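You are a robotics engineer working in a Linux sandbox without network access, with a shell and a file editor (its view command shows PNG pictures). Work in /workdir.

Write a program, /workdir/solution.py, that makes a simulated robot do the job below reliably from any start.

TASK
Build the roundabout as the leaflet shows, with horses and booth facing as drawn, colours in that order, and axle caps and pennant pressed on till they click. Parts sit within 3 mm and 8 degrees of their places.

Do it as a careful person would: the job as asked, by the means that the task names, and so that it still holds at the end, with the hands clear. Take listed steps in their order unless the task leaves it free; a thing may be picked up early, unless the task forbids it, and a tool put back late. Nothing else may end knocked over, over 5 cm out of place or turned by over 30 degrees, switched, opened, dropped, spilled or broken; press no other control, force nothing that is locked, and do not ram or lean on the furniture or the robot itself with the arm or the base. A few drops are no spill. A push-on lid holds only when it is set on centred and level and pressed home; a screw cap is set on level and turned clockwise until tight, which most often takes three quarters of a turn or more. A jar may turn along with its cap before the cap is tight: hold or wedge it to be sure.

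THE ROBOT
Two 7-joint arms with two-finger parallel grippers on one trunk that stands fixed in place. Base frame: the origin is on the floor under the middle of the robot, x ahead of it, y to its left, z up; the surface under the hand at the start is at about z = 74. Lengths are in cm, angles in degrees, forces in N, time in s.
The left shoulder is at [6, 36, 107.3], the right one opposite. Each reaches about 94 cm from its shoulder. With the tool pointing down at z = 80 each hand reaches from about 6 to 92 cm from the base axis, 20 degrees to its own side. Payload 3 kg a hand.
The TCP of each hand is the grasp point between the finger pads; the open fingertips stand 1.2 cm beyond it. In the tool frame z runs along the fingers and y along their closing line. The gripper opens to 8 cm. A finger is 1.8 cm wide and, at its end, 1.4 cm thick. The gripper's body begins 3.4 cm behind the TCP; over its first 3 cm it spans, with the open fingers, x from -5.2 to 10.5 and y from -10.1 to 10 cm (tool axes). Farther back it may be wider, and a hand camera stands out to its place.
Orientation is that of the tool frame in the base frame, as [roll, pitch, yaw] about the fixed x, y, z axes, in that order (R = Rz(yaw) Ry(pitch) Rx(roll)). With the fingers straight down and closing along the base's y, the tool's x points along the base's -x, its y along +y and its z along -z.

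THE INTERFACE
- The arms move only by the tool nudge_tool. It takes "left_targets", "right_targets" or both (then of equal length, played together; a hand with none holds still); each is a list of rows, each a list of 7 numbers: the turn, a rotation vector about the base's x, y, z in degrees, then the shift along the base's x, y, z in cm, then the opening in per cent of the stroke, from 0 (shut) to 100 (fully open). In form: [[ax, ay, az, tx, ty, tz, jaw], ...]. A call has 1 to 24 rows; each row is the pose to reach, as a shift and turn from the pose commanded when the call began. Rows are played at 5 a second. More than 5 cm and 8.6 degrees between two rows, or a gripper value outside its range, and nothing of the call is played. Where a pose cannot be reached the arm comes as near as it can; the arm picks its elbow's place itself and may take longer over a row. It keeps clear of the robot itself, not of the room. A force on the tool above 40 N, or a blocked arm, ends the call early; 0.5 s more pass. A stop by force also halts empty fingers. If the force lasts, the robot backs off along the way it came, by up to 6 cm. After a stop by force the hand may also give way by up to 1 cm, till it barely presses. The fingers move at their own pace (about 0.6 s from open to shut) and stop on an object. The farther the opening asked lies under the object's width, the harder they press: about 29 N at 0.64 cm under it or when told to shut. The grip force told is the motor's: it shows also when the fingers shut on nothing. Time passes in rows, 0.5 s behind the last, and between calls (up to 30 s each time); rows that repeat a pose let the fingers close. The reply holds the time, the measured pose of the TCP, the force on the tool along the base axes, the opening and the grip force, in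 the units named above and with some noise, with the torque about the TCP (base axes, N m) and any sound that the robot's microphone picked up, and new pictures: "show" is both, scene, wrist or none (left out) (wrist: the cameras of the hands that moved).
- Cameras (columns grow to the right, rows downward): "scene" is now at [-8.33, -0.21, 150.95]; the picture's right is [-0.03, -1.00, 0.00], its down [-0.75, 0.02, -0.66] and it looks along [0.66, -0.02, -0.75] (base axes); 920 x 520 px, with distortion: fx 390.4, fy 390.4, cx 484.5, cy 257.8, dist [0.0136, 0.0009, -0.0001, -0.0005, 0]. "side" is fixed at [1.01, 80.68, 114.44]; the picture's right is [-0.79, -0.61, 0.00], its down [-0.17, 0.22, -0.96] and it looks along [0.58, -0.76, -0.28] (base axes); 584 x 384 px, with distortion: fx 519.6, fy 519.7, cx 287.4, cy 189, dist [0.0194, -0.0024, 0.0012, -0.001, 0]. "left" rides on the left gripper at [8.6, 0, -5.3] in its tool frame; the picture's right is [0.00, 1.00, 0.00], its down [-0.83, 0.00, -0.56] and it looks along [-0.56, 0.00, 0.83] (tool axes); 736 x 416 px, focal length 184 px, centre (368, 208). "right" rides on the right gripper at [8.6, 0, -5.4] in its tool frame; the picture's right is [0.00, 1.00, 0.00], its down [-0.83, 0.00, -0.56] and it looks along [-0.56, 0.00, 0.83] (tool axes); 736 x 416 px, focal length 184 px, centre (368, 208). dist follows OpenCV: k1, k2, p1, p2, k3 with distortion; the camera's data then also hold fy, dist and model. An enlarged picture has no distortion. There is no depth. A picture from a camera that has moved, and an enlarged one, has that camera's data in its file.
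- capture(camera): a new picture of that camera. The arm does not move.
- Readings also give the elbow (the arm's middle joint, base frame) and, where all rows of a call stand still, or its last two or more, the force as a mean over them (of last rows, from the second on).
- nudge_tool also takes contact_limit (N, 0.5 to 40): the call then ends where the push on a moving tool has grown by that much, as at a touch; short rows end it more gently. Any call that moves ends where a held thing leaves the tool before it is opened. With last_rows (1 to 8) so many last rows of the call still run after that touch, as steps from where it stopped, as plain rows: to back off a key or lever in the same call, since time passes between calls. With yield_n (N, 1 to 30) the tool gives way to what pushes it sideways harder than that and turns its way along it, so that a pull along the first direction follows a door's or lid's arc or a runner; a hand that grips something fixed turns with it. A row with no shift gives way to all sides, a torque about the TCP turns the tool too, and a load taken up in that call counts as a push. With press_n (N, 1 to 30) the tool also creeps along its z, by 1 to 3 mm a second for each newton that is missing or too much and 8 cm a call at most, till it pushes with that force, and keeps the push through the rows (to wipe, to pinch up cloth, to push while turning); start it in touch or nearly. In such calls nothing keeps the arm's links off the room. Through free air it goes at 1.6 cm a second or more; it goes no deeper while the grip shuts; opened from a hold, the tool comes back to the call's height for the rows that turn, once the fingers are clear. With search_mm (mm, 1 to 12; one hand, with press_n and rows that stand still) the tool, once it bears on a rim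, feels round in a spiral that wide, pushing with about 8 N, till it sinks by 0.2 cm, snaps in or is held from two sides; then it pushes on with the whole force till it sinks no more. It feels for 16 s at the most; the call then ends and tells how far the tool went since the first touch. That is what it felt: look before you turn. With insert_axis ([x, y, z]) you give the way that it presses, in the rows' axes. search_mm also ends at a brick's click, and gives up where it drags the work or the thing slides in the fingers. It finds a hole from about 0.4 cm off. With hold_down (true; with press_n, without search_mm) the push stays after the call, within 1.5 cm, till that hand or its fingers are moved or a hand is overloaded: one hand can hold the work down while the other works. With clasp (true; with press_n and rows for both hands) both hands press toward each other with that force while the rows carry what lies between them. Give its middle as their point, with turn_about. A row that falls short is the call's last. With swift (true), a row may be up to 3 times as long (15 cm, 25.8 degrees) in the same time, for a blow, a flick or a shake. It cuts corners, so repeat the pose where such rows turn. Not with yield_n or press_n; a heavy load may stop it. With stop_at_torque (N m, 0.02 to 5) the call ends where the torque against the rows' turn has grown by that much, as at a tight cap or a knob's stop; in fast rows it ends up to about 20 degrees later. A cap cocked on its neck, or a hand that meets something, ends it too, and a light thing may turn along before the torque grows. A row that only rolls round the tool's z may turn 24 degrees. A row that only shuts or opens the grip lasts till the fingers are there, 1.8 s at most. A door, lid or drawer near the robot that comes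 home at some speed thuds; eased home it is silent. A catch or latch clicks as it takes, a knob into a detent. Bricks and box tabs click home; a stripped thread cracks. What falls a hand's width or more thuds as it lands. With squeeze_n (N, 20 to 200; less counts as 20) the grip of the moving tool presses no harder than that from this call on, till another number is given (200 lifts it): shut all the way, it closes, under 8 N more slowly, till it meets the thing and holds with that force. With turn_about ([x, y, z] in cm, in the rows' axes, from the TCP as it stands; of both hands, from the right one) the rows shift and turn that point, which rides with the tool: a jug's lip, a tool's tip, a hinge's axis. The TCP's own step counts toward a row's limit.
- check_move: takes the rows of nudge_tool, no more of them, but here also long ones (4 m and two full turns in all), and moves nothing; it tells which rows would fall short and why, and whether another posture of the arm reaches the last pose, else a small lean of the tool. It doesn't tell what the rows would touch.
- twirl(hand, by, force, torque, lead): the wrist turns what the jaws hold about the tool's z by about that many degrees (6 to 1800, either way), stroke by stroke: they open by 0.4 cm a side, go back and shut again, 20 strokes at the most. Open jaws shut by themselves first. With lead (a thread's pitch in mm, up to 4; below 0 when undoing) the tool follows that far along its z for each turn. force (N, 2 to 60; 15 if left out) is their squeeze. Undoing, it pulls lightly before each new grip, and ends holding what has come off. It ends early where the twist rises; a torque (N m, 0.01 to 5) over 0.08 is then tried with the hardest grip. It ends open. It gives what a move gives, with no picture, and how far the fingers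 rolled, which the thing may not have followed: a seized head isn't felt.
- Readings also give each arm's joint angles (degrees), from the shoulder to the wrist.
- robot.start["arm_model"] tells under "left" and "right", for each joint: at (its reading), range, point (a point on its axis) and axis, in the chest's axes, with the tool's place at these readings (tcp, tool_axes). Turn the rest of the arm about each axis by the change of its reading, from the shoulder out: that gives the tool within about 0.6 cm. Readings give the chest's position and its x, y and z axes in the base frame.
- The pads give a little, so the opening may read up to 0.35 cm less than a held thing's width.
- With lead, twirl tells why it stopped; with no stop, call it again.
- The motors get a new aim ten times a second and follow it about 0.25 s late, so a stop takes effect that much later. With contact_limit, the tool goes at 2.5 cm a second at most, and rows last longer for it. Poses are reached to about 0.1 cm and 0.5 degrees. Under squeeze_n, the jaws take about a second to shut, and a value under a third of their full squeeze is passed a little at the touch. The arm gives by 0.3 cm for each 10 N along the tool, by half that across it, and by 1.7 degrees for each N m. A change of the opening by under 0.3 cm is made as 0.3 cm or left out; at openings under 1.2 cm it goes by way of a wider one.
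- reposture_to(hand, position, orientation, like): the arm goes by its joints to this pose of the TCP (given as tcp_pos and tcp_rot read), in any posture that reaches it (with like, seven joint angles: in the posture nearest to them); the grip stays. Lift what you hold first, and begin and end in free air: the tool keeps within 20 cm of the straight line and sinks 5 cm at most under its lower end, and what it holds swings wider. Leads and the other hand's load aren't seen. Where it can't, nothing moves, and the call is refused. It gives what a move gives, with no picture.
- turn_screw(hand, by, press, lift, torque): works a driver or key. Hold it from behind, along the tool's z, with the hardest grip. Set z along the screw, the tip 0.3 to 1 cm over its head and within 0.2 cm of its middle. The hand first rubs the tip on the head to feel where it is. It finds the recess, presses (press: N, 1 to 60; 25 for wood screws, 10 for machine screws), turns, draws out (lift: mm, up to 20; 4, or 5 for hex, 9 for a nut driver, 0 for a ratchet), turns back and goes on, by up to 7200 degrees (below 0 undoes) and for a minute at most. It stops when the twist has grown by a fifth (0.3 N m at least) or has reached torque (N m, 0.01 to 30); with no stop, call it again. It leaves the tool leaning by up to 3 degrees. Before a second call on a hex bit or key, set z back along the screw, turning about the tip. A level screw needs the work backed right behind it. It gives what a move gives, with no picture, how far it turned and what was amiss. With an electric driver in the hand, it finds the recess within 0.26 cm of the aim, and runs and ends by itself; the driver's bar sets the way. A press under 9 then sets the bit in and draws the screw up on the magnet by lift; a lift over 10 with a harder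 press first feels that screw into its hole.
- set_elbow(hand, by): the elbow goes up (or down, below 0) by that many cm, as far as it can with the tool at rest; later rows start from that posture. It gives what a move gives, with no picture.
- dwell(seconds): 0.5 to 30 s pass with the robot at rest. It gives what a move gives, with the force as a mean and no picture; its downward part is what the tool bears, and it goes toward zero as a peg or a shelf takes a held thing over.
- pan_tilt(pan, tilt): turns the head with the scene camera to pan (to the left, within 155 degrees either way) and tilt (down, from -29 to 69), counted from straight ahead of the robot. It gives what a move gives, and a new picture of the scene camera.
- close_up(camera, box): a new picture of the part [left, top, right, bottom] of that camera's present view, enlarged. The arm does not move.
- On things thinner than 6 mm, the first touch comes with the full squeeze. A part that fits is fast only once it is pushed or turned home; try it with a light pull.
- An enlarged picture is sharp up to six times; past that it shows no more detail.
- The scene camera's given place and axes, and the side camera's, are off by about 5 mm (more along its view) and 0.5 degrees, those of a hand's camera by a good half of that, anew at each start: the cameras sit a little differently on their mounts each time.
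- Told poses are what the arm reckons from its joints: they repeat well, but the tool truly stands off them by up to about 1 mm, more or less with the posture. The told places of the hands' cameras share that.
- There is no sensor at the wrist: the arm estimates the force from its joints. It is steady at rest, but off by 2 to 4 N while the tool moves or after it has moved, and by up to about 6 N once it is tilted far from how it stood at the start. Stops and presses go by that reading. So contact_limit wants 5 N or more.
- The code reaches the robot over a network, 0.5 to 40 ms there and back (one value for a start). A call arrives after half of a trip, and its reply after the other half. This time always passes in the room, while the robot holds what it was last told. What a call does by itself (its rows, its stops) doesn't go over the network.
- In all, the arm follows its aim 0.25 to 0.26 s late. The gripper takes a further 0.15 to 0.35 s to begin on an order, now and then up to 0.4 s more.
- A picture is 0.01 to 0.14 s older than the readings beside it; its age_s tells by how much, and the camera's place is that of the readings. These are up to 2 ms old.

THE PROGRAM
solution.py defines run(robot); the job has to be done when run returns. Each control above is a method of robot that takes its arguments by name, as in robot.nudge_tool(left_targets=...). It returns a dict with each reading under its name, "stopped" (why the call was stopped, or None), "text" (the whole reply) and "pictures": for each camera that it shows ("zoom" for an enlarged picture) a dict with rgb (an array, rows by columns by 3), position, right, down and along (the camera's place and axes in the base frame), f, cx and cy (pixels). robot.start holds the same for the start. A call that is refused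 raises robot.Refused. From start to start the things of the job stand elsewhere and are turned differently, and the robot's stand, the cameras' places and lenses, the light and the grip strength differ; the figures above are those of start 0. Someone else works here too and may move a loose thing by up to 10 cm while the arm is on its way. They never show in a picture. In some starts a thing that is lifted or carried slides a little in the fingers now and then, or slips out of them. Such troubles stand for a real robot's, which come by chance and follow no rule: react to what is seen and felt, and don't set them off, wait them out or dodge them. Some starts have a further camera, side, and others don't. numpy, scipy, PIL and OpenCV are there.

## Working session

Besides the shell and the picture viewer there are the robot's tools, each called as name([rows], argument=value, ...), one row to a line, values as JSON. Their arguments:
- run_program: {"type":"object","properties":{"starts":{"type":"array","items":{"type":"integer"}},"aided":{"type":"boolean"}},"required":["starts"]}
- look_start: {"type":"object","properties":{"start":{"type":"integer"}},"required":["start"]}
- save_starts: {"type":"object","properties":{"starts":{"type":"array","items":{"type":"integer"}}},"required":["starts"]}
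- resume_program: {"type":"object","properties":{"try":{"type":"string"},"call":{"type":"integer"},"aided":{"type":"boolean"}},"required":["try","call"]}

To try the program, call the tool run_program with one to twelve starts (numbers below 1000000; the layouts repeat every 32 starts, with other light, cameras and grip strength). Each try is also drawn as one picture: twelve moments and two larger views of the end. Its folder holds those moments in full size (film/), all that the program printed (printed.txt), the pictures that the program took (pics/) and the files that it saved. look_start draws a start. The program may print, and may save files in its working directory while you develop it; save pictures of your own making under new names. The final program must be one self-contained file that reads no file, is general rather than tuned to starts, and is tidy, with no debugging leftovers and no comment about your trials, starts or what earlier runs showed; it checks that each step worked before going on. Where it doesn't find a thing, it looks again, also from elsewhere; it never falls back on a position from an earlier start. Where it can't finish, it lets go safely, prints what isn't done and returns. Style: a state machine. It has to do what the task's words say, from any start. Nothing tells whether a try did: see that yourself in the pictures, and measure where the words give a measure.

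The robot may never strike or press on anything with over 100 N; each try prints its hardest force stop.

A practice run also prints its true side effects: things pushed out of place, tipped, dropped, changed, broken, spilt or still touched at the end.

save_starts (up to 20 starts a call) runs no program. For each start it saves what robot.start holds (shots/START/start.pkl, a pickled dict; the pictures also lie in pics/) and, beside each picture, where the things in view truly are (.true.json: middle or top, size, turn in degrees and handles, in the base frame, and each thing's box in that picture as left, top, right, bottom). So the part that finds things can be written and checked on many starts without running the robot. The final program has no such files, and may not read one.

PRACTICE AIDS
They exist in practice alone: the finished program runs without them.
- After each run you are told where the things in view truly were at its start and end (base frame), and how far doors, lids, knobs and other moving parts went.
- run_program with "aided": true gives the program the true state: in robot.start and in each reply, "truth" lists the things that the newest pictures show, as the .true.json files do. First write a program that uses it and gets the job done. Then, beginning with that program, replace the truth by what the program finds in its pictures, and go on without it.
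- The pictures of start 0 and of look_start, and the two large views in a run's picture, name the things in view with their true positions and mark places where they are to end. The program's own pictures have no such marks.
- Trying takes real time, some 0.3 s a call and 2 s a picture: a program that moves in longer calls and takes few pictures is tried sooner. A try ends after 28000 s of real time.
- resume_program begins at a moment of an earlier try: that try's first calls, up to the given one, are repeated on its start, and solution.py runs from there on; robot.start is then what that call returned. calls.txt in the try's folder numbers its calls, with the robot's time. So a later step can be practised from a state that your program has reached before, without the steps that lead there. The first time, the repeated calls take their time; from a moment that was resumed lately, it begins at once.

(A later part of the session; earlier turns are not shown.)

```bash
cd /workdir/dev && cat src/f_arm.py src/g_relief.py
```

```text
# ---------------------------------------------------------------------------------------------
# Arms
# ---------------------------------------------------------------------------------------------

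STROKE, WRIST_LENGTH = 8.0, 20.7
STRAIGHT_ELBOW, JOINT_MARGIN = 27.0, 6.0
FINGERS_DOWN = turn(Y, 180)


def hand_pose(position, yaw=0.0, lean=0.0):
    """Fingers down, the camera looking toward the yaw; a lean over zero lowers the camera."""
    return shift(*position) @ turn(Z, yaw) @ turn(Y, -lean) @ FINGERS_DOWN


def hand_yaw(tool):
    return heading(tool[:3, 1]) - 90.0


class Kinematics:
    """The arm's joints as robot.start tells them; works on many postures at once."""

    def __init__(self, start, side):
        model = start["arm_model"][side]
        chest = pose(np.array(start["chest axes"]).T, start["chest position"])
        self.points = carry(chest, model["point"])
        self.axes = unit(np.array(model["axis"]) @ chest[:3, :3].T)
        self.tool = chest @ pose(np.array(model["tool_axes"]).T, model["tcp"])
        self.told, self.limits = np.array(model["at"]), np.array(model["range"])
        self.shoulder = self.points[0]
        self.sense = np.sign(self.axes[0, 2])

    def forward(self, joints):
        """The tool's pose, and a point and the axis of each joint."""
        frame = np.tile(np.eye(4), (len(joints), 1, 1))
        points, axes = [], []
        for point, axis, angle in zip(self.points, self.axes, np.radians(joints - self.told).T):
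            points.append(frame[:, :3, :3] @ point + frame[:, :3, 3])
            axes.append(frame[:, :3, :3] @ axis)
            step = np.tile(np.eye(4), (len(joints), 1, 1))
            step[:, :3, :3] = Rotation.from_rotvec(angle[:, None] * axis).as_matrix()
            step[:, :3, 3] = point - step[:, :3, :3] @ point
            frame = frame @ step
        return frame @ self.tool, np.stack(points, 1), np.stack(axes, 1)

    def bearing(self, position):
        return heading((np.asarray(position) - self.shoulder).T)

    def wrist_turn(self, tool):
        """The hand's yaw, counted on the branch that the last joint's range allows."""
        middle = self.bearing(tool[:3, 3]) - self.sense * self.limits[6].mean()
        return middle + wrapped(hand_yaw(tool) - middle)

    def seed(self, tool):
        """The plain posture, elbow up, from which a pose is sought."""
        bearing = self.bearing(tool[:3, 3] - WRIST_LENGTH * tool[:3, 2])
        swing = self.sense * bearing / 2
        return [swing, 15, swing, 115, 0, 45, self.sense * (bearing - self.wrist_turn(tool))]

    def links(self, joints):
        """The middles of balls that fill the wrist, the elbow and the forearm with its inward bulge."""
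        _, points, axes = self.forward(joints)
        elbow, wrist, hand = points[:, 3], points[:, 5], points[:, 6]
        back = axes[:, 4] * np.sign(((elbow - wrist) * axes[:, 4]).sum(1, keepdims=True))
        return np.stack([hand, (hand + wrist) / 2, elbow - 4.5 * axes[:, 3], elbow + 4.5 * axes[:, 3],
                         *(wrist + along * back for along in range(0, 36, 5)),
                         *(wrist + along * back + 6.5 * self.sense * axes[:, 5] for along in (0, 6, 12))], 1)

    def solve(self, tools, seeds=None, rounds=14):
        """Joint angles for the poses, and by how much each pose is missed. The elbow swings
        out of its plain place where that keeps a joint off its limit."""
        tools = np.array(tools)
        joints = np.array([self.seed(tool) for tool in tools] if seeds is None else seeds, float)
        for _ in range(rounds):
            reached, points, axes = self.forward(joints)
            spin = Rotation.from_matrix(tools[:, :3, :3] @ reached[:, :3, :3].transpose(0, 2, 1))
            miss = np.concatenate([tools[:, :3, 3] - reached[:, :3, 3], 20 * spin.as_rotvec()], 1)
            slopes = np.concatenate([np.cross(axes, reached[:, None, :3, 3] - points), 20 * axes], 2)
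            back = np.radians(np.clip(joints, *(self.limits + (JOINT_MARGIN, -JOINT_MARGIN)).T) - joints)[..., None]
            damping = 2.0 + 400.0 * (back != 0)
            gram = slopes @ slopes.transpose(0, 2, 1) + damping * np.eye(7)
            step = np.degrees(np.linalg.solve(gram, slopes @ miss[..., None] + damping * back))[..., 0]
            joints += step / np.maximum(1, np.abs(step).max(1, keepdims=True) / 20)
        return joints, length(miss)


class Slipped(Exception):
    """What a hand held has left its fingers."""


class Arm:
    """One arm with its gripper and its hand camera."""

    def __init__(self, robot, side):
        self.robot, self.side = robot, side
        self.kinematics = Kinematics(robot.start, side)
        self.jaw, self.clicked = STROKE, False
        self.offset = np.eye(4)     # from the base frame as this arm reckons it to the common one
        self.park = hand_pose((40, 33 * np.sign(self.kinematics.shoulder[1]), 122))
        self.read(robot.start)
        self.aim = self.tool        # the pose that the motors were last given
        self.free_moves = 0         # since a stop last left that pose in doubt
        self.mount = inverse(self.tool) @ told_camera(robot.start["pictures"][side])
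        self.table_hue = None

    def read(self, reply):
        side = self.side
        spin = Rotation.from_euler("xyz", reply[f"{side}_tcp_rot"], degrees=True)
        self.tool = self.offset @ pose(spin.as_matrix(), reply[f"{side}_tcp_pos"])
        self.joints = np.array(reply[f"{side}_joint angles"])
        self.opening = reply[f"{side}_opening"]
        self.force = np.array(reply[f"{side}_force"])
        self.stopped = reply["stopped"]
        self.clicked |= any(word in (reply.get("heard") or "") for word in ("snap", "click"))
        if self.stopped:
            self.aim, self.free_moves = self.tool, 0
            if "left the tool" in self.stopped:
                raise Slipped

    def rows(self, tools):
        return {f"{self.side}_targets": [[*map(float, np.roll(difference(self.aim, tool), 3)), 100 * self.jaw / STROKE]
                                         for tool in tools]}

    def reaches(self, tool):
        """Whether the robot finds that the arm can go straight to a pose."""
        return "every row is in reach" in self.robot.check_move(**self.rows([tool]))["text"]

    def swing(self, tool, joints):
        """Goes by the joints to a pose in a given posture; tells whether it got there."""
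        angles = Rotation.from_matrix(tool[:3, :3]).as_euler("xyz", degrees=True)
        try:
            self.read(self.robot.reposture_to(hand=self.side, position=(inverse(self.offset) @ tool)[:3, 3].tolist(),
                                              orientation=angles.tolist(), like=joints.tolist()))
        except self.robot.Refused:
            return False
        arrived = not self.stopped and distance(tool, self.tool) < 0.3
        self.aim = tool if arrived else self.tool
        return arrived

    def grip(self, jaw):
        self.move(self.aim, jaw=jaw, rest=4)

    @property
    def fingers(self):
        return [(FINGER, self.tool @ where) for where in finger_poses(self.opening)]

    def move(self, tool, jaw=None, stride=4.5, rest=1, **options):
        """Goes straight to a pose and rests there for some rows; tells whether it got there."""
        self.jaw = self.jaw if jaw is None else float(np.clip(jaw, 0, STROKE))
        step = difference(self.aim, tool)
        count = int(np.ceil(max(length(step[:3]) / stride, length(step[3:]) / 8.0, 1e-3)))
        way = [nudged(self.aim, step * index / count) for index in range(1, count + 1)] + [tool] * rest
        while way:
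            batch, way = way[:24], way[24:]
            self.read(self.robot.nudge_tool(**self.rows(batch), **options))
            if self.stopped or "press_n" in options or distance(batch[-1], self.tool) > 0.4:
                self.aim, self.free_moves = self.tool, 0
                return False
            self.aim = batch[-1]
        self.free_moves += 1
        self.aim = nudged(tool, difference(tool, self.tool) / min(self.free_moves, 4))
        return True

    def look(self, points=None, margin=0.0):
        """A picture of the hand camera, enlarged so that it just shows the points."""
        if points is None:
            picture = self.robot.capture(camera=self.side)["pictures"][self.side]
        else:
            whole = View(self.robot.start["pictures"][self.side], self.tool @ self.mount)
            box = zoom_box(whole, points, margin)
            picture = self.robot.close_up(camera=self.side, box=box)["pictures"]["zoom"]
        return View(picture, self.tool @ self.mount, self.table_hue, self.tool)


def zoom_box(view, points, margin):
    """The part of a view, of the view's own shape, that holds the points and a margin (cm)."""
    local = carry(inverse(view.camera), np.reshape(points, (-1, 3)))
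    pixels, border = view.pixels(local), margin * view.focal / np.maximum(local[:, 2:], 1)
    low, high = (np.clip(edge, 0, view.size) for edge in ((pixels - border).min(0), (pixels + border).max(0)))
    half = view.size / 2 * np.clip(((high - low) / view.size).max(), 1 / 6, 1)
    middle = np.clip((low + high) / 2, half, view.size - half)
    return [int(round(edge)) for edge in (*(middle - half), *(middle + half))]


# ---------------------------------------------------------------------------------------------
# What stands in the hands' way: maps of heights over the table's plan
# ---------------------------------------------------------------------------------------------

CELL, MAP_CORNER, MAP_SHAPE = 0.1, np.array([10.0, -80.0]), np.array([1100, 1500])
WALL_HEIGHT, LEAFLET_HEIGHT = 300.0, 28.0
LINK_RADIUS = 6.5


def cells(points):
    index = ((points[..., :2] - MAP_CORNER) / CELL).astype(int)
    return np.clip(index[..., 0], 0, MAP_SHAPE[0] - 1), np.clip(index[..., 1], 0, MAP_SHAPE[1] - 1)


def disc(radius):
    return cv2.getStructuringElement(cv2.MORPH_ELLIPSE, (2 * round(radius) + 1,) * 2)


def relief(items, margin, headroom):
    """The heights of meshes at their poses, widened and raised by margins."""
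    heights = np.zeros(MAP_SHAPE, np.float32)
    for mesh, where in items:
        points = carry(where, mesh.points(0.12))
        np.maximum.at(heights, cells(points), points[:, 2].astype(np.float32))
    return cv2.dilate(heights, disc(margin / CELL)) + np.float32(headroom)


def overhang(heights, poses, points):
    """By how much each pose has to rise so that the points, fixed in it, clear the heights."""
    points, rises = points.astype(np.float32), [np.zeros(0)]
    poses = np.array(poses, np.float32).reshape(-1, 4, 4)
    for first in range(0, len(poses), 200):
        some = poses[first:first + 200]
        placed = points @ some[:, :3, :3].transpose(0, 2, 1) + some[:, None, :3, 3]
        rises.append((heights[cells(placed)] - placed[..., 2]).max(1))
    return np.concatenate(rises)


class Skyline:
    """Heights, widened so that a travelling hand and its arm keep well clear of them."""

    def __init__(self, heights):
        things = np.where(heights < WALL_HEIGHT, np.maximum(heights, TABLE_HEIGHT), TABLE_HEIGHT)
        self.hand = np.maximum(cv2.dilate(things, disc(1.5 / CELL)) + 1, heights)
        coarse = heights.reshape(MAP_SHAPE[0] // 10, 10, -1, 10).max((1, 3))
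        ball = LINK_RADIUS ** 2 - np.add.outer(*[(10 * CELL * np.arange(-7, 8)) ** 2] * 2)
        self.arm = grey_dilation(coarse, footprint=ball > 0, structure=np.sqrt(np.abs(ball)))

    def touches(self, links):
        rows, columns = cells(links)
        return self.arm[rows // 10, columns // 10] >= links[..., 2]


def largest(mask):
    """The largest connected part of a mask, without its thin ends."""
    mask = cv2.morphologyEx(mask.astype(np.uint8), cv2.MORPH_OPEN, disc(2))
    count, labels, stats, _ = cv2.connectedComponentsWithStats(mask, connectivity=4)
    return labels == 1 + stats[1:, cv2.CC_STAT_AREA].argmax() if count > 1 else mask > 0


def bare_table(view):
    """The pixels that show nothing but the table: a stretch of its hue with no edge across it, and
    what adjoins that in about the same brightness. A leaflet can have its hue, but is brighter."""
    light = view.shades[..., 1]
    plain = cv2.blur(length(view.hues - np.float32(view.table_hue)), (3, 3)) < 0.11
    slope = np.hypot(*np.gradient(cv2.GaussianBlur(light, (0, 0), 1.2)))
    even = largest(plain & (slope < max(0.014, 3.5 * np.median(slope))))
    small = [cv2.resize(image, None, fx=0.1, fy=0.1, interpolation=cv2.INTER_AREA)
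             for image in (light * even, even.astype(np.float32))]
    total, count = (cv2.GaussianBlur(image, (0, 0), 4.0) for image in small)
    excess = light - cv2.resize(total / (count + 1e-6), tuple(view.size))
    return largest(plain & (excess > -0.4) & (even | (excess < 0.12)))


def clutter(view, known):
    """The heights of what the head sees on the table besides the known pixels, and of the wall.

    Each such thing is taken to rise from its near edge as a leaflet does, and to keep under the
    line of sight to its far edge."""
    step = 4 * CELL
    xs, ys = (corner + step * (np.arange(count // 4) + 0.5) for corner, count in zip(MAP_CORNER, MAP_SHAPE))
    pixels = view.project(np.stack(np.broadcast_arrays(xs[:, None], ys, TABLE_HEIGHT), -1))
    seen = view.shows(pixels, 4)
    bare = (sample((bare_table(view) | known).astype(np.float32), pixels) > 0.5) & seen
    bare = cv2.morphologyEx(bare.astype(np.uint8), cv2.MORPH_CLOSE, np.ones((2, 2))) > 0
    near = np.maximum.accumulate(np.where(bare, xs[:, None], -np.inf))
    far = np.minimum.accumulate(np.where(bare, xs[:, None], np.inf)[::-1])[::-1]
    heights = np.minimum(1.5 + 1.8 * (xs[:, None] - near), 1.5 + 1.2 * (far - xs[:, None]))
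    heights = np.where(bare, 0, np.where(np.isinf(near), -TABLE_HEIGHT, np.minimum(heights, LEAFLET_HEIGHT)))
    heights = cv2.morphologyEx(heights.astype(np.float32), cv2.MORPH_CLOSE, np.ones((1, 11)))
    table = np.flatnonzero(bare.sum(0) * step > 8)
    heights[:, :table[0] + 2], heights[:, table[-1]:] = WALL_HEIGHT, heights[:, table[-1], None]
    return TABLE_HEIGHT + cv2.resize(heights, tuple(MAP_SHAPE[::-1]), interpolation=cv2.INTER_NEAREST)
```

```bash
cd /workdir/dev && cat src/h_plan.py; cat x_dev.py x_drop.py brief.py
```

```text
# ---------------------------------------------------------------------------------------------
# The hand's shape, in the tool frame
# ---------------------------------------------------------------------------------------------

PAD_HALF_WIDTH, FINGERTIP = 0.875, 1.2
SIDE = turn(Z, 90) @ FRONT
FINGER = Mesh(prism([(0, -0.55), (1.17, -2.3), (1.17, -3.65), (2.57, -3.65), (2.57, -2.3), (1.45, -0.3),
                     (1.45, FINGERTIP), (0, FINGERTIP)], -PAD_HALF_WIDTH, PAD_HALF_WIDTH, GREY, SIDE))
HAND = [Mesh(prism([(-3.16, -10.5), (3.16, -10.5), (3.16, -9.5), (1.72, -3.65), (-1.72, -3.65), (-3.16, -9.5)],
                   -10.2, 10.2, GREY, FRONT)),
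        Mesh(prism(rectangle(1.65, 1.5, at=(-3.65, 0)), -8.1, -4.3, GREY)),
        Mesh(prism([(3.0, -9.4), (8.4, -7.4), (8.2, -6.6), (2.8, -8.6)], -0.4, 0.4, GREY, FRONT)),
        Mesh(prism(rectangle(1.3, 1.3), -1.3, 1.3, GREY, shift(9.3, 0, -6.4) @ turn(Y, -34)))]
WRIST = Mesh(prism(circle(4.6), -26.0, -10.0, GREY))


def finger_poses(opening):
    return [turn(Z, spin) @ shift(y=opening / 2) for spin in (0, 180)]


@functools.cache
def hand_points(opening, spacing=0.4):
    fingers = [carry(where, FINGER.points(spacing / 2)) for where in finger_poses(opening)]
    return np.concatenate([*fingers, *(mesh.points(spacing) for mesh in HAND), WRIST.points(2.5 * spacing)])


# ---------------------------------------------------------------------------------------------
# Planning: which hand takes a part, how it holds it and where it lets go
# ---------------------------------------------------------------------------------------------

GAP = 0.35                      # between a part and each opened finger
LOWEST_LEAN, HIGHEST_LEAN = -46.0, 31.0
LEANS = (LOWEST_LEAN, -38.0, -29.0, -20.0, -10.0, 0.0, 10.0, 20.0, HIGHEST_LEAN, 37.0)
INSETS = (0.28, 0.4, 0.55, 0.75)    # how far inside the pads' lower edges a part is pinched
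HOVER = 0.5                     # between a part and the tip of its pin while it is lined up
DETOUR_COST = 6.0


@dataclass
class Grips:
    """Ways to hold a part: the tool's pose in the part's frame, the pinch's width and skew, a cost."""
    tools: np.ndarray
    widths: np.ndarray
    skews: np.ndarray
    costs: np.ndarray

    @classmethod
    def of(cls, rows):
        tools, *others = zip(*rows) if rows else [()] * 4
        return cls(np.reshape(tools, (-1, 4, 4)), *map(np.array, others))

    def __getitem__(self, which):
        return Grips(self.tools[which], self.widths[which], self.skews[which], self.costs[which])

    def best(self, count, extra=0.0):
        """The cheapest ones, if any, after some further costs."""
        costs = self.costs + extra
        order = np.argsort(costs)[:count]
        return replace(self, costs=costs)[order[np.isfinite(costs[order])]]


def span(width, skew):
    """The room that a part takes up between fingers that come down on it askew."""
    return width + np.abs(skew) / 18


def closings(thing, pinch):
    """The directions in which the fingers can close on a pinch."""
    axes = thing.pose[:3, :3]
    if pinch.closing is None and tilt(thing.pose) % 170 < 10:
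        return [axes @ (*polar(1, angle), 0) for angle in range(0, 360, 15)]
    closing = unit(np.cross(axes[:, 2], Z)) if pinch.closing is None else axes @ pinch.closing
    return [closing, -closing]


def grips_of(thing):
    found = []
    for pinch in thing.kind.pinches:
        for closing in closings(thing, pinch):
            roll = np.degrees(np.arcsin(np.clip(closing[2], -1, 1)))
            if abs(roll) < 30:
                frame = (inverse(thing.pose) @ shift(*carry(thing.pose, pinch.point))
                         @ turn(Z, heading(closing) - 90) @ turn(X, roll))
                found += [(frame @ hold, pinch.width, pinch.skew, cost + pinch.cost + abs(roll) / 8)
                          for hold, cost in holds()]
    return Grips.of(found)


@functools.cache
def holds():
    """The tool's poses about a pinched point, each with a cost."""
    return [(hand_pose((0, 0, 0), 0, lean)
             @ shift(-np.clip(0.016 * lean, inset - PAD_HALF_WIDTH, PAD_HALF_WIDTH - inset), 0, inset - FINGERTIP),
             ((lean + 12) / 40) ** 2 + 8 * (0.75 - inset) ** 2)
            for lean in LEANS for inset in INSETS]


def lean_of(tool):
    """How far a tool is leant about its closing line."""
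    level = unit(np.cross(tool[:3, 1], Z))
    return np.degrees(np.arctan2(tool[:3, 2] @ level, -tool[2, 2]))


def set_down(mesh, grip, stance):
    """The tool's pose that lays a part on the floor as near to a stance as the hand can lean, and
    the angle that is left for it to settle by. A higher grip leaves the camera more room to lean."""
    wanted = stance @ grip
    lean = np.clip(lean_of(wanted), LOWEST_LEAN, HIGHEST_LEAN + 4.5 * max(wanted[2, 3] - 1.5, 0))
    tool = hand_pose(wanted[:3, 3], hand_yaw(wanted), lean)
    low = carry(tool @ inverse(grip), mesh.vertices)[:, 2].min()
    return shift(z=0.04 - low) @ tool, abs(lean_of(wanted) - lean)


@dataclass
class Plan:
    arm: Arm
    thing: Thing
    seat: Seat
    grip: np.ndarray        # the tool's pose in the part's frame
    width: float
    skew: float
    frame: np.ndarray       # the pose of its seat, or None if it is only set down on the table
    stance: np.ndarray      # the part's pose when it is let go, in that frame or else the robot's
    cost: float

    @property
    def seated(self):
        return self.frame is not None

    @property
    def pick(self):
        return spun(self.thing.pose, self.skew, self.thing.middle) @ self.grip

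    @property
    def place(self):
        return (self.frame if self.seated else np.eye(4)) @ self.stance @ self.grip

    @property
    def over(self):
        """The tool's pose in which the part is lined up before it is lowered."""
        if not self.seated:
            return raised(self.place, 1.5)
        rise = self.seat.entry + HOVER - self.seat.pose[2, 3] - self.stance[2, 3]
        return self.frame @ raised(self.stance, rise) @ self.grip


def strain(arm, tools, skyline):
    """A cost of each pose for an arm that keeps over a skyline; infinite where it can't be taken."""
    kinematics = arm.kinematics
    joints, miss = kinematics.solve(tools)
    room = np.minimum(joints - kinematics.limits[:, 0], kinematics.limits[:, 1] - joints)
    room[:, 3] = np.minimum(room[:, 3], joints[:, 3] - STRAIGHT_ELBOW)
    clear = ~skyline.touches(kinematics.links(joints)).any(1)
    across = np.maximum(-tools[:, 1, 3] * np.sign(kinematics.shoulder[1]), 0)
    costs = 3 * (np.maximum(1 - room / 30, 0) ** 2 + (room < JOINT_MARGIN + 1)).sum(1) + (across / 25) ** 2
    return np.where((miss < 0.3) & (room.min(1) > JOINT_MARGIN - 1) & clear, costs, np.inf)


class Planner:
    """Weighs the ways to move one part to a seat or, with no seat, out of the way."""

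    def __init__(self, site, thing, seat):
        self.site, self.thing, self.seat = site, thing, seat
        loose = [other.item for other in site.loose if other is not thing]
        near = np.maximum(relief(loose, 0.4, 0.3), cv2.dilate(site.clutter, disc(0.6 / CELL)))
        self.tight = np.maximum.reduce([near, relief(site.assembly(), 0.2, 0.12),
                                        np.full(MAP_SHAPE, TABLE_HEIGHT + 0.12, np.float32)])
        self.roomy = cv2.dilate(self.tight, disc(0.4 / CELL))
        self.skyline = site.skyline(thing)

    def weigh(self, arms, tools, widths, fall=0.0, heights=None):
        """For each arm a cost of each pose of the opened hand, and how far each pose has to rise."""
        shape = tools.shape[:-2]
        tools, widths = tools.reshape(-1, 4, 4), np.broadcast_to(widths, shape).ravel()
        keys = np.column_stack([(tools[:, :3].reshape(-1, 12) + 0.00123).round(2), widths])
        _, first, back = np.unique(keys, axis=0, return_index=True, return_inverse=True)
        tools, widths = tools[first], widths[first]
        rises, cramped = np.zeros((2, len(tools)))
        for width in set(widths):
            which, points = np.flatnonzero(widths == width), hand_points(width + 2 * GAP)
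            rises[which] = np.maximum(overhang(self.tight if heights is None else heights, tools[which], points), 0)
            which = which[rises[which] <= fall]
            cramped[which] = overhang(self.roomy, tools[which], points) > rises[which] + 0.01
        clear = np.flatnonzero(rises <= fall)
        tools[:, 2, 3] += rises
        costs = {arm: np.full(len(tools), np.inf) for arm in arms}
        for arm in arms if len(clear) else ():
            costs[arm][clear] = strain(arm, tools[clear], self.skyline) + (2 * rises + cramped)[clear]
        return {arm: cost[back].reshape(shape) for arm, cost in costs.items()}, rises[back].reshape(shape)

    def picks(self, arms):
        """For each arm the grips with which it can take the part where it lies."""
        thing, grips = self.thing, grips_of(self.thing)
        heights = np.maximum(self.tight, relief([thing.item], 0.12, 0.06))
        turned = {skew: spun(thing.pose, skew, thing.middle) for skew in set(grips.skews)}
        tools = np.reshape([turned[skew] for skew in grips.skews], (-1, 4, 4)) @ grips.tools
        costs, _ = self.weigh(arms, tools, span(grips.widths, grips.skews), heights=heights)
        return {arm: grips.best(2000, costs[arm]) for arm in arms}

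    def to_seat(self, arm, grips):
        """The plans that bring the part straight to its seat."""
        seat, frame = self.seat, self.site.where(self.seat)
        stances = np.array([turn(Z, spin) for spin in range(0, 360, seat.kind.period or 15)])
        grips = grips[grips.tools[:, 2, 2] < -0.6]
        costs, rises = self.weigh([arm], frame @ stances @ grips.tools[:, None], grips.widths[:, None], seat.fall)
        return self.plans(arm, grips, frame, np.broadcast_to(stances, (*rises.shape, 4, 4)), rises, costs[arm])

    def settling(self, grips, stance):
        """The best of the grips by which the part can be set down in a stance. What is upside
        down is turned as far as the hand can."""
        kind = self.thing.kind
        limit = 108 if tilt(self.thing.pose) - tilt(stance) > 135 else kind.stands
        angles = np.array([set_down(kind.mesh, grip, stance)[1] for grip in grips.tools])
        return grips.best(16, np.where(angles > limit, np.inf, angles / 4))

    def to_table(self, arm, grips, stance, onward):
        """The plans that set the part down on a free spot, given the costs onward from each."""
        grips = self.settling(grips, stance)
        if not len(grips.costs) or not len(self.spots):
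            return []
        mesh = self.thing.kind.mesh
        tools = self.spots @ np.array([set_down(mesh, grip, stance)[0] for grip in grips.tools])[:, None]
        costs, rises = self.weigh([arm], tools, grips.widths[:, None], fall=0.9)
        stances = tools @ np.linalg.inv(grips.tools)[:, None]
        return self.plans(arm, grips, None, stances, rises, costs[arm] + DETOUR_COST + onward)

    def plans(self, arm, grips, frame, stances, rises, costs):
        costs = costs + grips.costs[:, None]
        best = [np.unravel_index(index, costs.shape) for index in np.argsort(costs, axis=None)[:400]]
        return [Plan(arm, self.thing, self.seat, grips.tools[at[0]], grips.widths[at[0]], grips.skews[at[0]],
                     frame, raised(stances[at], rises[at]), costs[at]) for at in best if np.isfinite(costs[at])]

    def spots(self):
        """Upright poses on free spots of the table that both arms reach."""
        free = (self.site.clutter > 0) & (self.tight < TABLE_HEIGHT + 0.2)
        room = cv2.distanceTransform(free.astype(np.uint8), cv2.DIST_L2, 5) * CELL - self.thing.kind.mesh.radius
        grid = np.array(list(itertools.product(np.arange(38.0, 66), np.arange(-30.0, 30))))
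        room = np.minimum(room[cells(grid)], 7.0)
        chosen = {np.argmax(room - 0.15 * length(grid - ideal)) for ideal in ((48, -14), (48, 0), (48, 14))}
        return np.array([shift(*grid[index], TABLE_HEIGHT) @ turn(Z, spin)
                         for index in sorted(chosen) if room[index] > 2.0 for spin in range(0, 360, 30)])

    def onward(self, stance, useful):
        """From each free spot, the least cost of taking the part by one of each arm's useful grips."""
        best = np.full(len(self.spots), np.inf)
        for arm, grips in useful.items():
            if len(grips.costs) and len(self.spots):
                costs, _ = self.weigh([arm], self.spots[:, None] @ stance @ grips.tools, grips.widths)
                best = np.minimum(best, (costs[arm] + grips.costs).min(1))
        return best

    def options(self, picks=None):
        """The plans for the grips of each arm, the best first: to the seat, or else onto a free
        spot and upright, or else onto a free spot as the part lies."""
        kind, upright = self.thing.kind, np.eye(4)
        picks = picks or self.picks(self.site.arms)
        if not any(len(grips.costs) for grips in picks.values()):
            return []

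        def tabled(stance, useful):
            onward = self.onward(stance, useful) if self.seat else 0.0
            return [plan for arm, grips in picks.items() for plan in self.to_table(arm, grips, stance, onward)]

        plans = [plan for arm, grips in picks.items() if self.seat for plan in self.to_seat(arm, grips)]
        if min((plan.cost for plan in plans), default=np.inf) > DETOUR_COST + 2:
            grips = grips_of(Thing(kind, upright))
            clearance = (hand_points(0.0) @ grips.tools[:, 2, :3].T).min(0) + grips.tools[:, 2, 3]
            grips = grips[(grips.skews == 0) & (clearance > 0.13)]
            seating = {arm: self.to_seat(arm, grips)[:40] for arm in self.site.arms if self.seat}
            plans += tabled(upright, {arm: Grips.of([(plan.grip, plan.width, 0, plan.cost) for plan in found])
                                      for arm, found in seating.items()})
        if not plans and tilt(self.thing.pose) > 10:
            lying = shift(*-self.thing.middle[:2], 0) @ self.thing.pose
            lying = shift(z=-carry(lying, kind.mesh.vertices)[:, 2].min()) @ lying
            plans = tabled(lying, dict.fromkeys(self.site.arms, self.settling(grips_of(self.thing), upright)))
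        return sorted(plans, key=lambda plan: plan.cost)


@dataclass(eq=False)
class Berth:
    """A pose to which the model is to be shifted."""
    pose: np.ndarray


class Site:
    """What is known to be on the table."""

    def __init__(self, arms, base, clutter):
        self.arms, self.base, self.clutter = arms, base, clutter
        self.loose, self.fitted = [], {}

    def where(self, seat):
        if seat.on_deck:
            return self.fitted[DECK_SEAT].pose @ inverse(DECK_SEAT.pose) @ seat.pose
        return self.base @ seat.pose

    def assembly(self):
        return [(BASE, self.base)] + [thing.item for thing in self.fitted.values()]

    def items(self, but=None):
        """The meshes and poses of all that is known, but for one thing."""
        return [(BASE, self.base)] + [thing.item for thing in (*self.fitted.values(), *self.loose) if thing is not but]

    def skyline(self, but=None):
        return Skyline(np.maximum(relief(self.items(but), 0, 0), self.clutter))

    def swept(self, berth):
        """The map's cells that the base covers on its way to a berth."""
        way = np.linspace(0, difference(self.base, berth), 5)
        return relief([(BASE, nudged(self.base, step)) for step in way], 0.8, 0) > 0

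    def lying_in(self, area):
        return [thing for thing in self.loose if area[cells(carry(thing.pose, thing.kind.mesh.vertices))].any()]

    def supposing(self, base, without=()):
        """Another site, with the model at a pose and some of the loose things gone."""
        other = Site(self.arms, self.base, self.clutter)
        other.loose = [thing for thing in self.loose if thing not in without]
        other.fitted = {seat: replace(thing) for seat, thing in self.fitted.items()}
        other.move_base(base)
        return other

    def move_base(self, base):
        for thing in self.fitted.values():
            thing.pose = base @ inverse(self.base) @ thing.pose
        self.base = base

    def move_deck(self, deck):
        motion = deck @ inverse(self.fitted[DECK_SEAT].pose)
        for seat, thing in self.fitted.items():
            if seat.on_deck or seat is DECK_SEAT:
                thing.pose = motion @ thing.pose

    def blockers(self, thing, seat):
        """One or two neighbours without which a hand could take a thing."""
        near = sorted((other for other in self.loose if other is not thing),
                      key=lambda other: length(other.middle - thing.middle) - other.kind.mesh.radius)[:4]
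        groups = [*itertools.combinations(near, 1), *itertools.combinations(near, 2)]
        return next((list(group) for group in groups
                     if Planner(self.supposing(self.base, group), thing, seat).options()), [])

    def shunt(self, thing):
        """The errands that free a thing which the model shuts in: the model aside, the thing out,
        the model back. A canopy, under which the mast can't be held, has to come off first."""
        if CANOPY_SEAT in self.fitted:
            self.loose.append(self.fitted.pop(CANOPY_SEAT))
            return [self.loose[-1], thing]
        choices = []
        for reach, angle in itertools.product((7.0, 10.0), range(0, 360, 45)):
            berth = shift(*polar(reach, angle)) @ self.base
            area = self.swept(berth) & ~self.swept(self.base)
            others = self.lying_in(area)
            if thing not in others and (np.abs(self.clutter[area] - TABLE_HEIGHT) > 1).mean() < 0.02:
                choices += [(plan.cost + 4 * len(others) + reach / 5, berth)
                            for plan in Planner(self.supposing(berth, others), thing, None).options()[:1]]
        return [Berth(min(choices, key=lambda choice: choice[0])[1]), thing, Berth(self.base)] if choices else []


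# ---- development only ----
import pickle,time,traceback
np.set_printoptions(precision=2,suppress=True,linewidth=200)
_log=open('log.txt','w'); _n=[0]; _calls=[0]; _job=[None]
def LOG(*a): print(*a,file=_log,flush=True)
def _ov(view,items,name,text=''):
    im=np.clip(view.rgb.astype(np.float32)*1.3,0,255).astype(np.uint8)
    for mesh,T in items:
        for p in contour(mesh,inverse(view.camera)@T,view,5).pixels:
            x,y=int(round(p[0])),int(round(p[1])); im[y:y+1,x:x+1]=(0,255,0)
    im=np.ascontiguousarray(im[::-1,::-1]) if view.tool is not None else im
    _n[0]+=1; cv2.putText(im,f'{_n[0]} {name} {text}',(4,16),0,.55,(255,255,0),2)
    cv2.imwrite(f'v{_n[0]:03d}_{name}.jpg',im[...,::-1],[1,90]); return _n[0]
def _keep(view,name,**k):
    names={id(v):n for n,v in globals().items() if isinstance(v,Mesh)}; names.update({id(v.mesh):n for n,v in globals().items() if isinstance(v,Kind)})
    pickle.dump(dict(rgb=view.rgb,f=view.focal,cx=view.centre[0]+.5,cy=view.centre[1]+.5,camera=view.camera,tool=view.tool,hue=view.table_hue,screens=[(names[id(m)],view.camera@w) for m,w in view.screens],**k),open(name+'.pkl','wb'))
def _wrapfit(name):
    f=globals()[name]
    def g(thing,view,*a,**k):
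        r=f(thing,view,*a,**k); n=_ov(view,[r.item],name,f'{thing.kind.name} {r.score:.2f}'); _keep(view,f'k{n:03d}',kind=thing.kind.name,guess=thing.pose,found=r.pose)
        LOG(f'   #{n} {name} {thing.kind.name} {r.score:.2f} moved',difference(thing.pose,r.pose),'at',r.pose[:3,3],f'yaw {heading(r.pose[:,0]):.1f} tilt {tilt(r.pose):.1f}','' if r.faced or name=='refit' else 'UNFACED'); return r
    globals()[name]=g
for _f in('relocate','refit'): _wrapfit(_f)
_prop=prop
def prop(kind,view,pixel,known,guesses=()):
    t=time.process_time(); r=_prop(kind,view,pixel,known,guesses); n=''
    if len(guesses): n=_ov(view,[r.item],'prop',f'{kind.name} {r.score:.2f}'); _keep(view,f'k{n:03d}',kind=kind.name,guess=guesses[0],found=r.pose)
    LOG(f'   #{n} prop {kind.name} {r.score:.2f} middle',r.middle,f'tilt {tilt(r.pose):.0f} ({time.process_time()-t:.0f}s)'); return r
_detect=detect
def detect(view,wanted,known):
    r=_detect(view,wanted,known); n=_ov(view,[t.item for t in r],'detect'); _keep(view.behind(known),f'k{n:03d}',wanted=[k.name for k in wanted])
    LOG(f'   #{n} detect {len(r)}/{len(wanted)}',[(t.kind.name,round(float(t.score),2),t.middle[:2].round(1).tolist(),round(tilt(t.pose)),*['propped']*t.propped) for t in r if t.score<.75 or len(wanted)<9]); return r
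_track=track
def track(items,screens,view,spread):
    step,sc=_track(items,screens,view,spread); o=items[0][1]; M=nudged(o,step)@inverse(o); v=view.behind(screens+[(m,M@w) for m,w in items])
    n=_ov(v,[(m,M@w) for m,w in items],'seat'); _keep(view.behind(screens),f'k{n:03d}',guess=o,found=M@o)
    LOG(f'   #{n} seat',step,f'{sc:.2f}'); return step,sc
def _wrapstate(name):
    f=getattr(Job,name)
    def g(self):
        _job[0]=self; t=time.process_time(); r=f(self); p=self.plan; x=''
        if p and name in('choose','approach') and r in(State.APPROACH,State.GRASP): x=f'{p.thing.kind.name} {p.arm.side} {"seat" if p.seated else "table"} c{p.cost:.1f} w{p.width}{" SKEW%d"%p.skew if p.skew else ""} pick {p.pick[:3,3]} y{wrapped(hand_yaw(p.pick)):.0f} l{lean_of(p.pick):.0f} place {p.place[:3,3]} y{wrapped(hand_yaw(p.place)):.0f} l{lean_of(p.place):.0f}'
        if name in('carry','release','check') and r in(State.LOWER,State.CHECK,State.CHOOSE): return r
        if p and name in('grasp','lower','press'): x=f'open {p.arm.opening} F {p.arm.force} off {difference(p.place,p.arm.tool)[:3] if name!="grasp" else ""}'
        if name=='calibrate': x=[(a.mount[:3,3],a.offset[:3,3]) for a in self.arms]
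        if name=='rehearse': x=[t.kind.name for t in self.errands]
        LOG(f'[{_calls[0]}] {name}->{r.name}',x,f'({time.process_time()-t:.1f}s)'); return r
    setattr(Job,name,g)
for _s in State:
    if _s is not State.DONE: _wrapstate(_s.name.lower())
NAMES={'idler gear':IDLER,'red crank wheel':CRANK,'roundabout deck':DECK,'purple striped drum':PURPLE_DRUM,'red striped drum':RED_DRUM,'striped canopy':CANOPY,'thrust collar':COLLAR,'large gear':GEAR,'pay booth':BOOTH,'red horse':RED_HORSE,'teal horse':TEAL_HORSE,'yellow horse':YELLOW_HORSE,'axle cap':CAP}
class _Spy:
    def __init__(s,r): s.r=r; s.start=r.start; s.Refused=r.Refused; s.keys=set(r.start); s.wall=99; s.said=set()
    def __getattr__(s,n):
        def f(**k):
            _calls[0]+=1
            try: r=getattr(s.r,n)(**k)
            except s.Refused as e: LOG(f'   call {_calls[0]} {n} REFUSED',e,k.get('hand'),np.round(k.get('position',0))); raise
            if n=='check_move' and 'every row' not in r['text']: LOG('   check:',r['text'][:150])
            if n!='check_move':
                new={a:b for a,b in r.items() if a not in s.keys and a not in('pictures','truth','text','stopped') and not any(w in a for w in('joints allow','mean force','stopped in','stops so far'))}
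                if r['stopped'] or new and n in('nudge_tool','reposture_to'): LOG(f'   call {_calls[0]}:',(r['stopped'] or '')[:70],new,[(r[a+'_tcp_pos'],r[a+'_force']) for a in('left','right') if a+'_targets' in k])
            j=_job[0]
            if j and j.site and 'right_elbow' in r:
                w=MAP_CORNER[1]+CELL*np.argmax(j.site.clutter[400]<200); s.wall=min(s.wall,r['right_elbow'][1]-w)
            if 'truth' in r and j and j.site:
                for t in r['truth']:
                    c=np.array(t['centre']); k=NAMES.get(t['name'])
                    if k and j.site.loose and not any(o.kind is k and length((o.middle-c)[:2])<1.0 or (j.held is o and o.kind is k) for o in [*j.site.loose,*j.site.fitted.values()]) and (t['name'],*c.round()) not in s.said:
                        s.said.add((t['name'],*c.round())); LOG(f'   TRUTH call {_calls[0]}: {t["name"]} at',c,'unknown')
            return r
        return f
def run(robot):
    spy=_Spy(robot)
    try: Job(spy).run()
    except Exception: LOG(traceback.format_exc()); raise
    finally: LOG('elbow-wall',spy.wall,'cpu',time.process_time())
_rng=[None]; _dropped=set(); _lower=Job.lower
def _droplower(self):
    p=self.plan; arm=p.arm
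    if _rng[0] is None: _rng[0]=np.random.default_rng(int(abs(self.robot.start['pictures']['left']['rgb'].astype(int).sum())))
    if p.seated and p.seat not in _dropped:
        _dropped.add(p.seat)
        if _rng[0].random()<DROP_P(p.seat):
            to=self.hovering(arm,shift(*polar(_rng[0].uniform(0.5,7),_rng[0].uniform(0,360)))@arm.aim); to=raised(to,2)
            arm.move(raised(arm.aim,to[2,3]-arm.aim[2,3])); arm.move(to)
            LOG('   DROP',p.thing.kind.name,(arm.tool@inverse(p.grip))[:3,3]); arm.grip(p.width+1.5); arm.move(arm.aim,rest=4)
            raise Slipped
    return _lower(self)
Job.lower=_droplower
DROP_P=lambda seat:0.3
import sys,glob,re
# prints only the unusual lines of run logs
for pat in sys.argv[1:]:
  for run in sorted(glob.glob(f'/workdir/runs/{pat}')):
    print('==',run[14:]); last=''; part=''; n=0
    for l in open(run+'/log.txt'):
        l=l.rstrip(); show=True
        m=re.match(r'\s+#\d+ (relocate|refit) (.*?) ([\d.]+) moved \[(.*?)\]',l)
        if m:
            v=[abs(float(x)) for x in m[4].split()]
            show=float(m[3])<.62 or max(v[:3])>(.35 if m[1]=='relocate' else .2) or max(v[3:])>(8 if m[1]=='relocate' else 3.5)
            l=re.sub(r'\s+',' ',l)
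        elif re.match(r'\s+#\d+ seat',l):
            v=[abs(float(x)) for x in l[l.index('[')+1:l.index(']')].split()]; show=max(v[:3])>.15 or v[5]>1.5 or float(l.split()[-1])<.6
        elif re.match(r'\[\d+\] (survey->CAL|calibrate->REH|rehearse->CHOOSE \[\]|approach->GRASP|grasp->CARRY|lower->RELEASE|lower->PRESS|press->|retreat|inspect->RET|search->CHOOSE)',l): show=False
        elif 'choose->APPROACH' in l:
            part=l; show=' table ' in l
        elif "{'heard': 'snap'}" in l: n+=1; show=False
        elif re.match(r'\s+#1 detect 18/18 \[\]',l): show=False
        if show:
            if part and part!=l: print(re.sub(r'\s+',' ',part)[:150].replace('choose->APPROACH','>>'))
            part=''
            print('  '+re.sub(r'\s+',' ',l.replace('the force on the tool changed by as much','force').replace('stopped in row','stop'))[:int(230)])
    print('  snaps',n)
```

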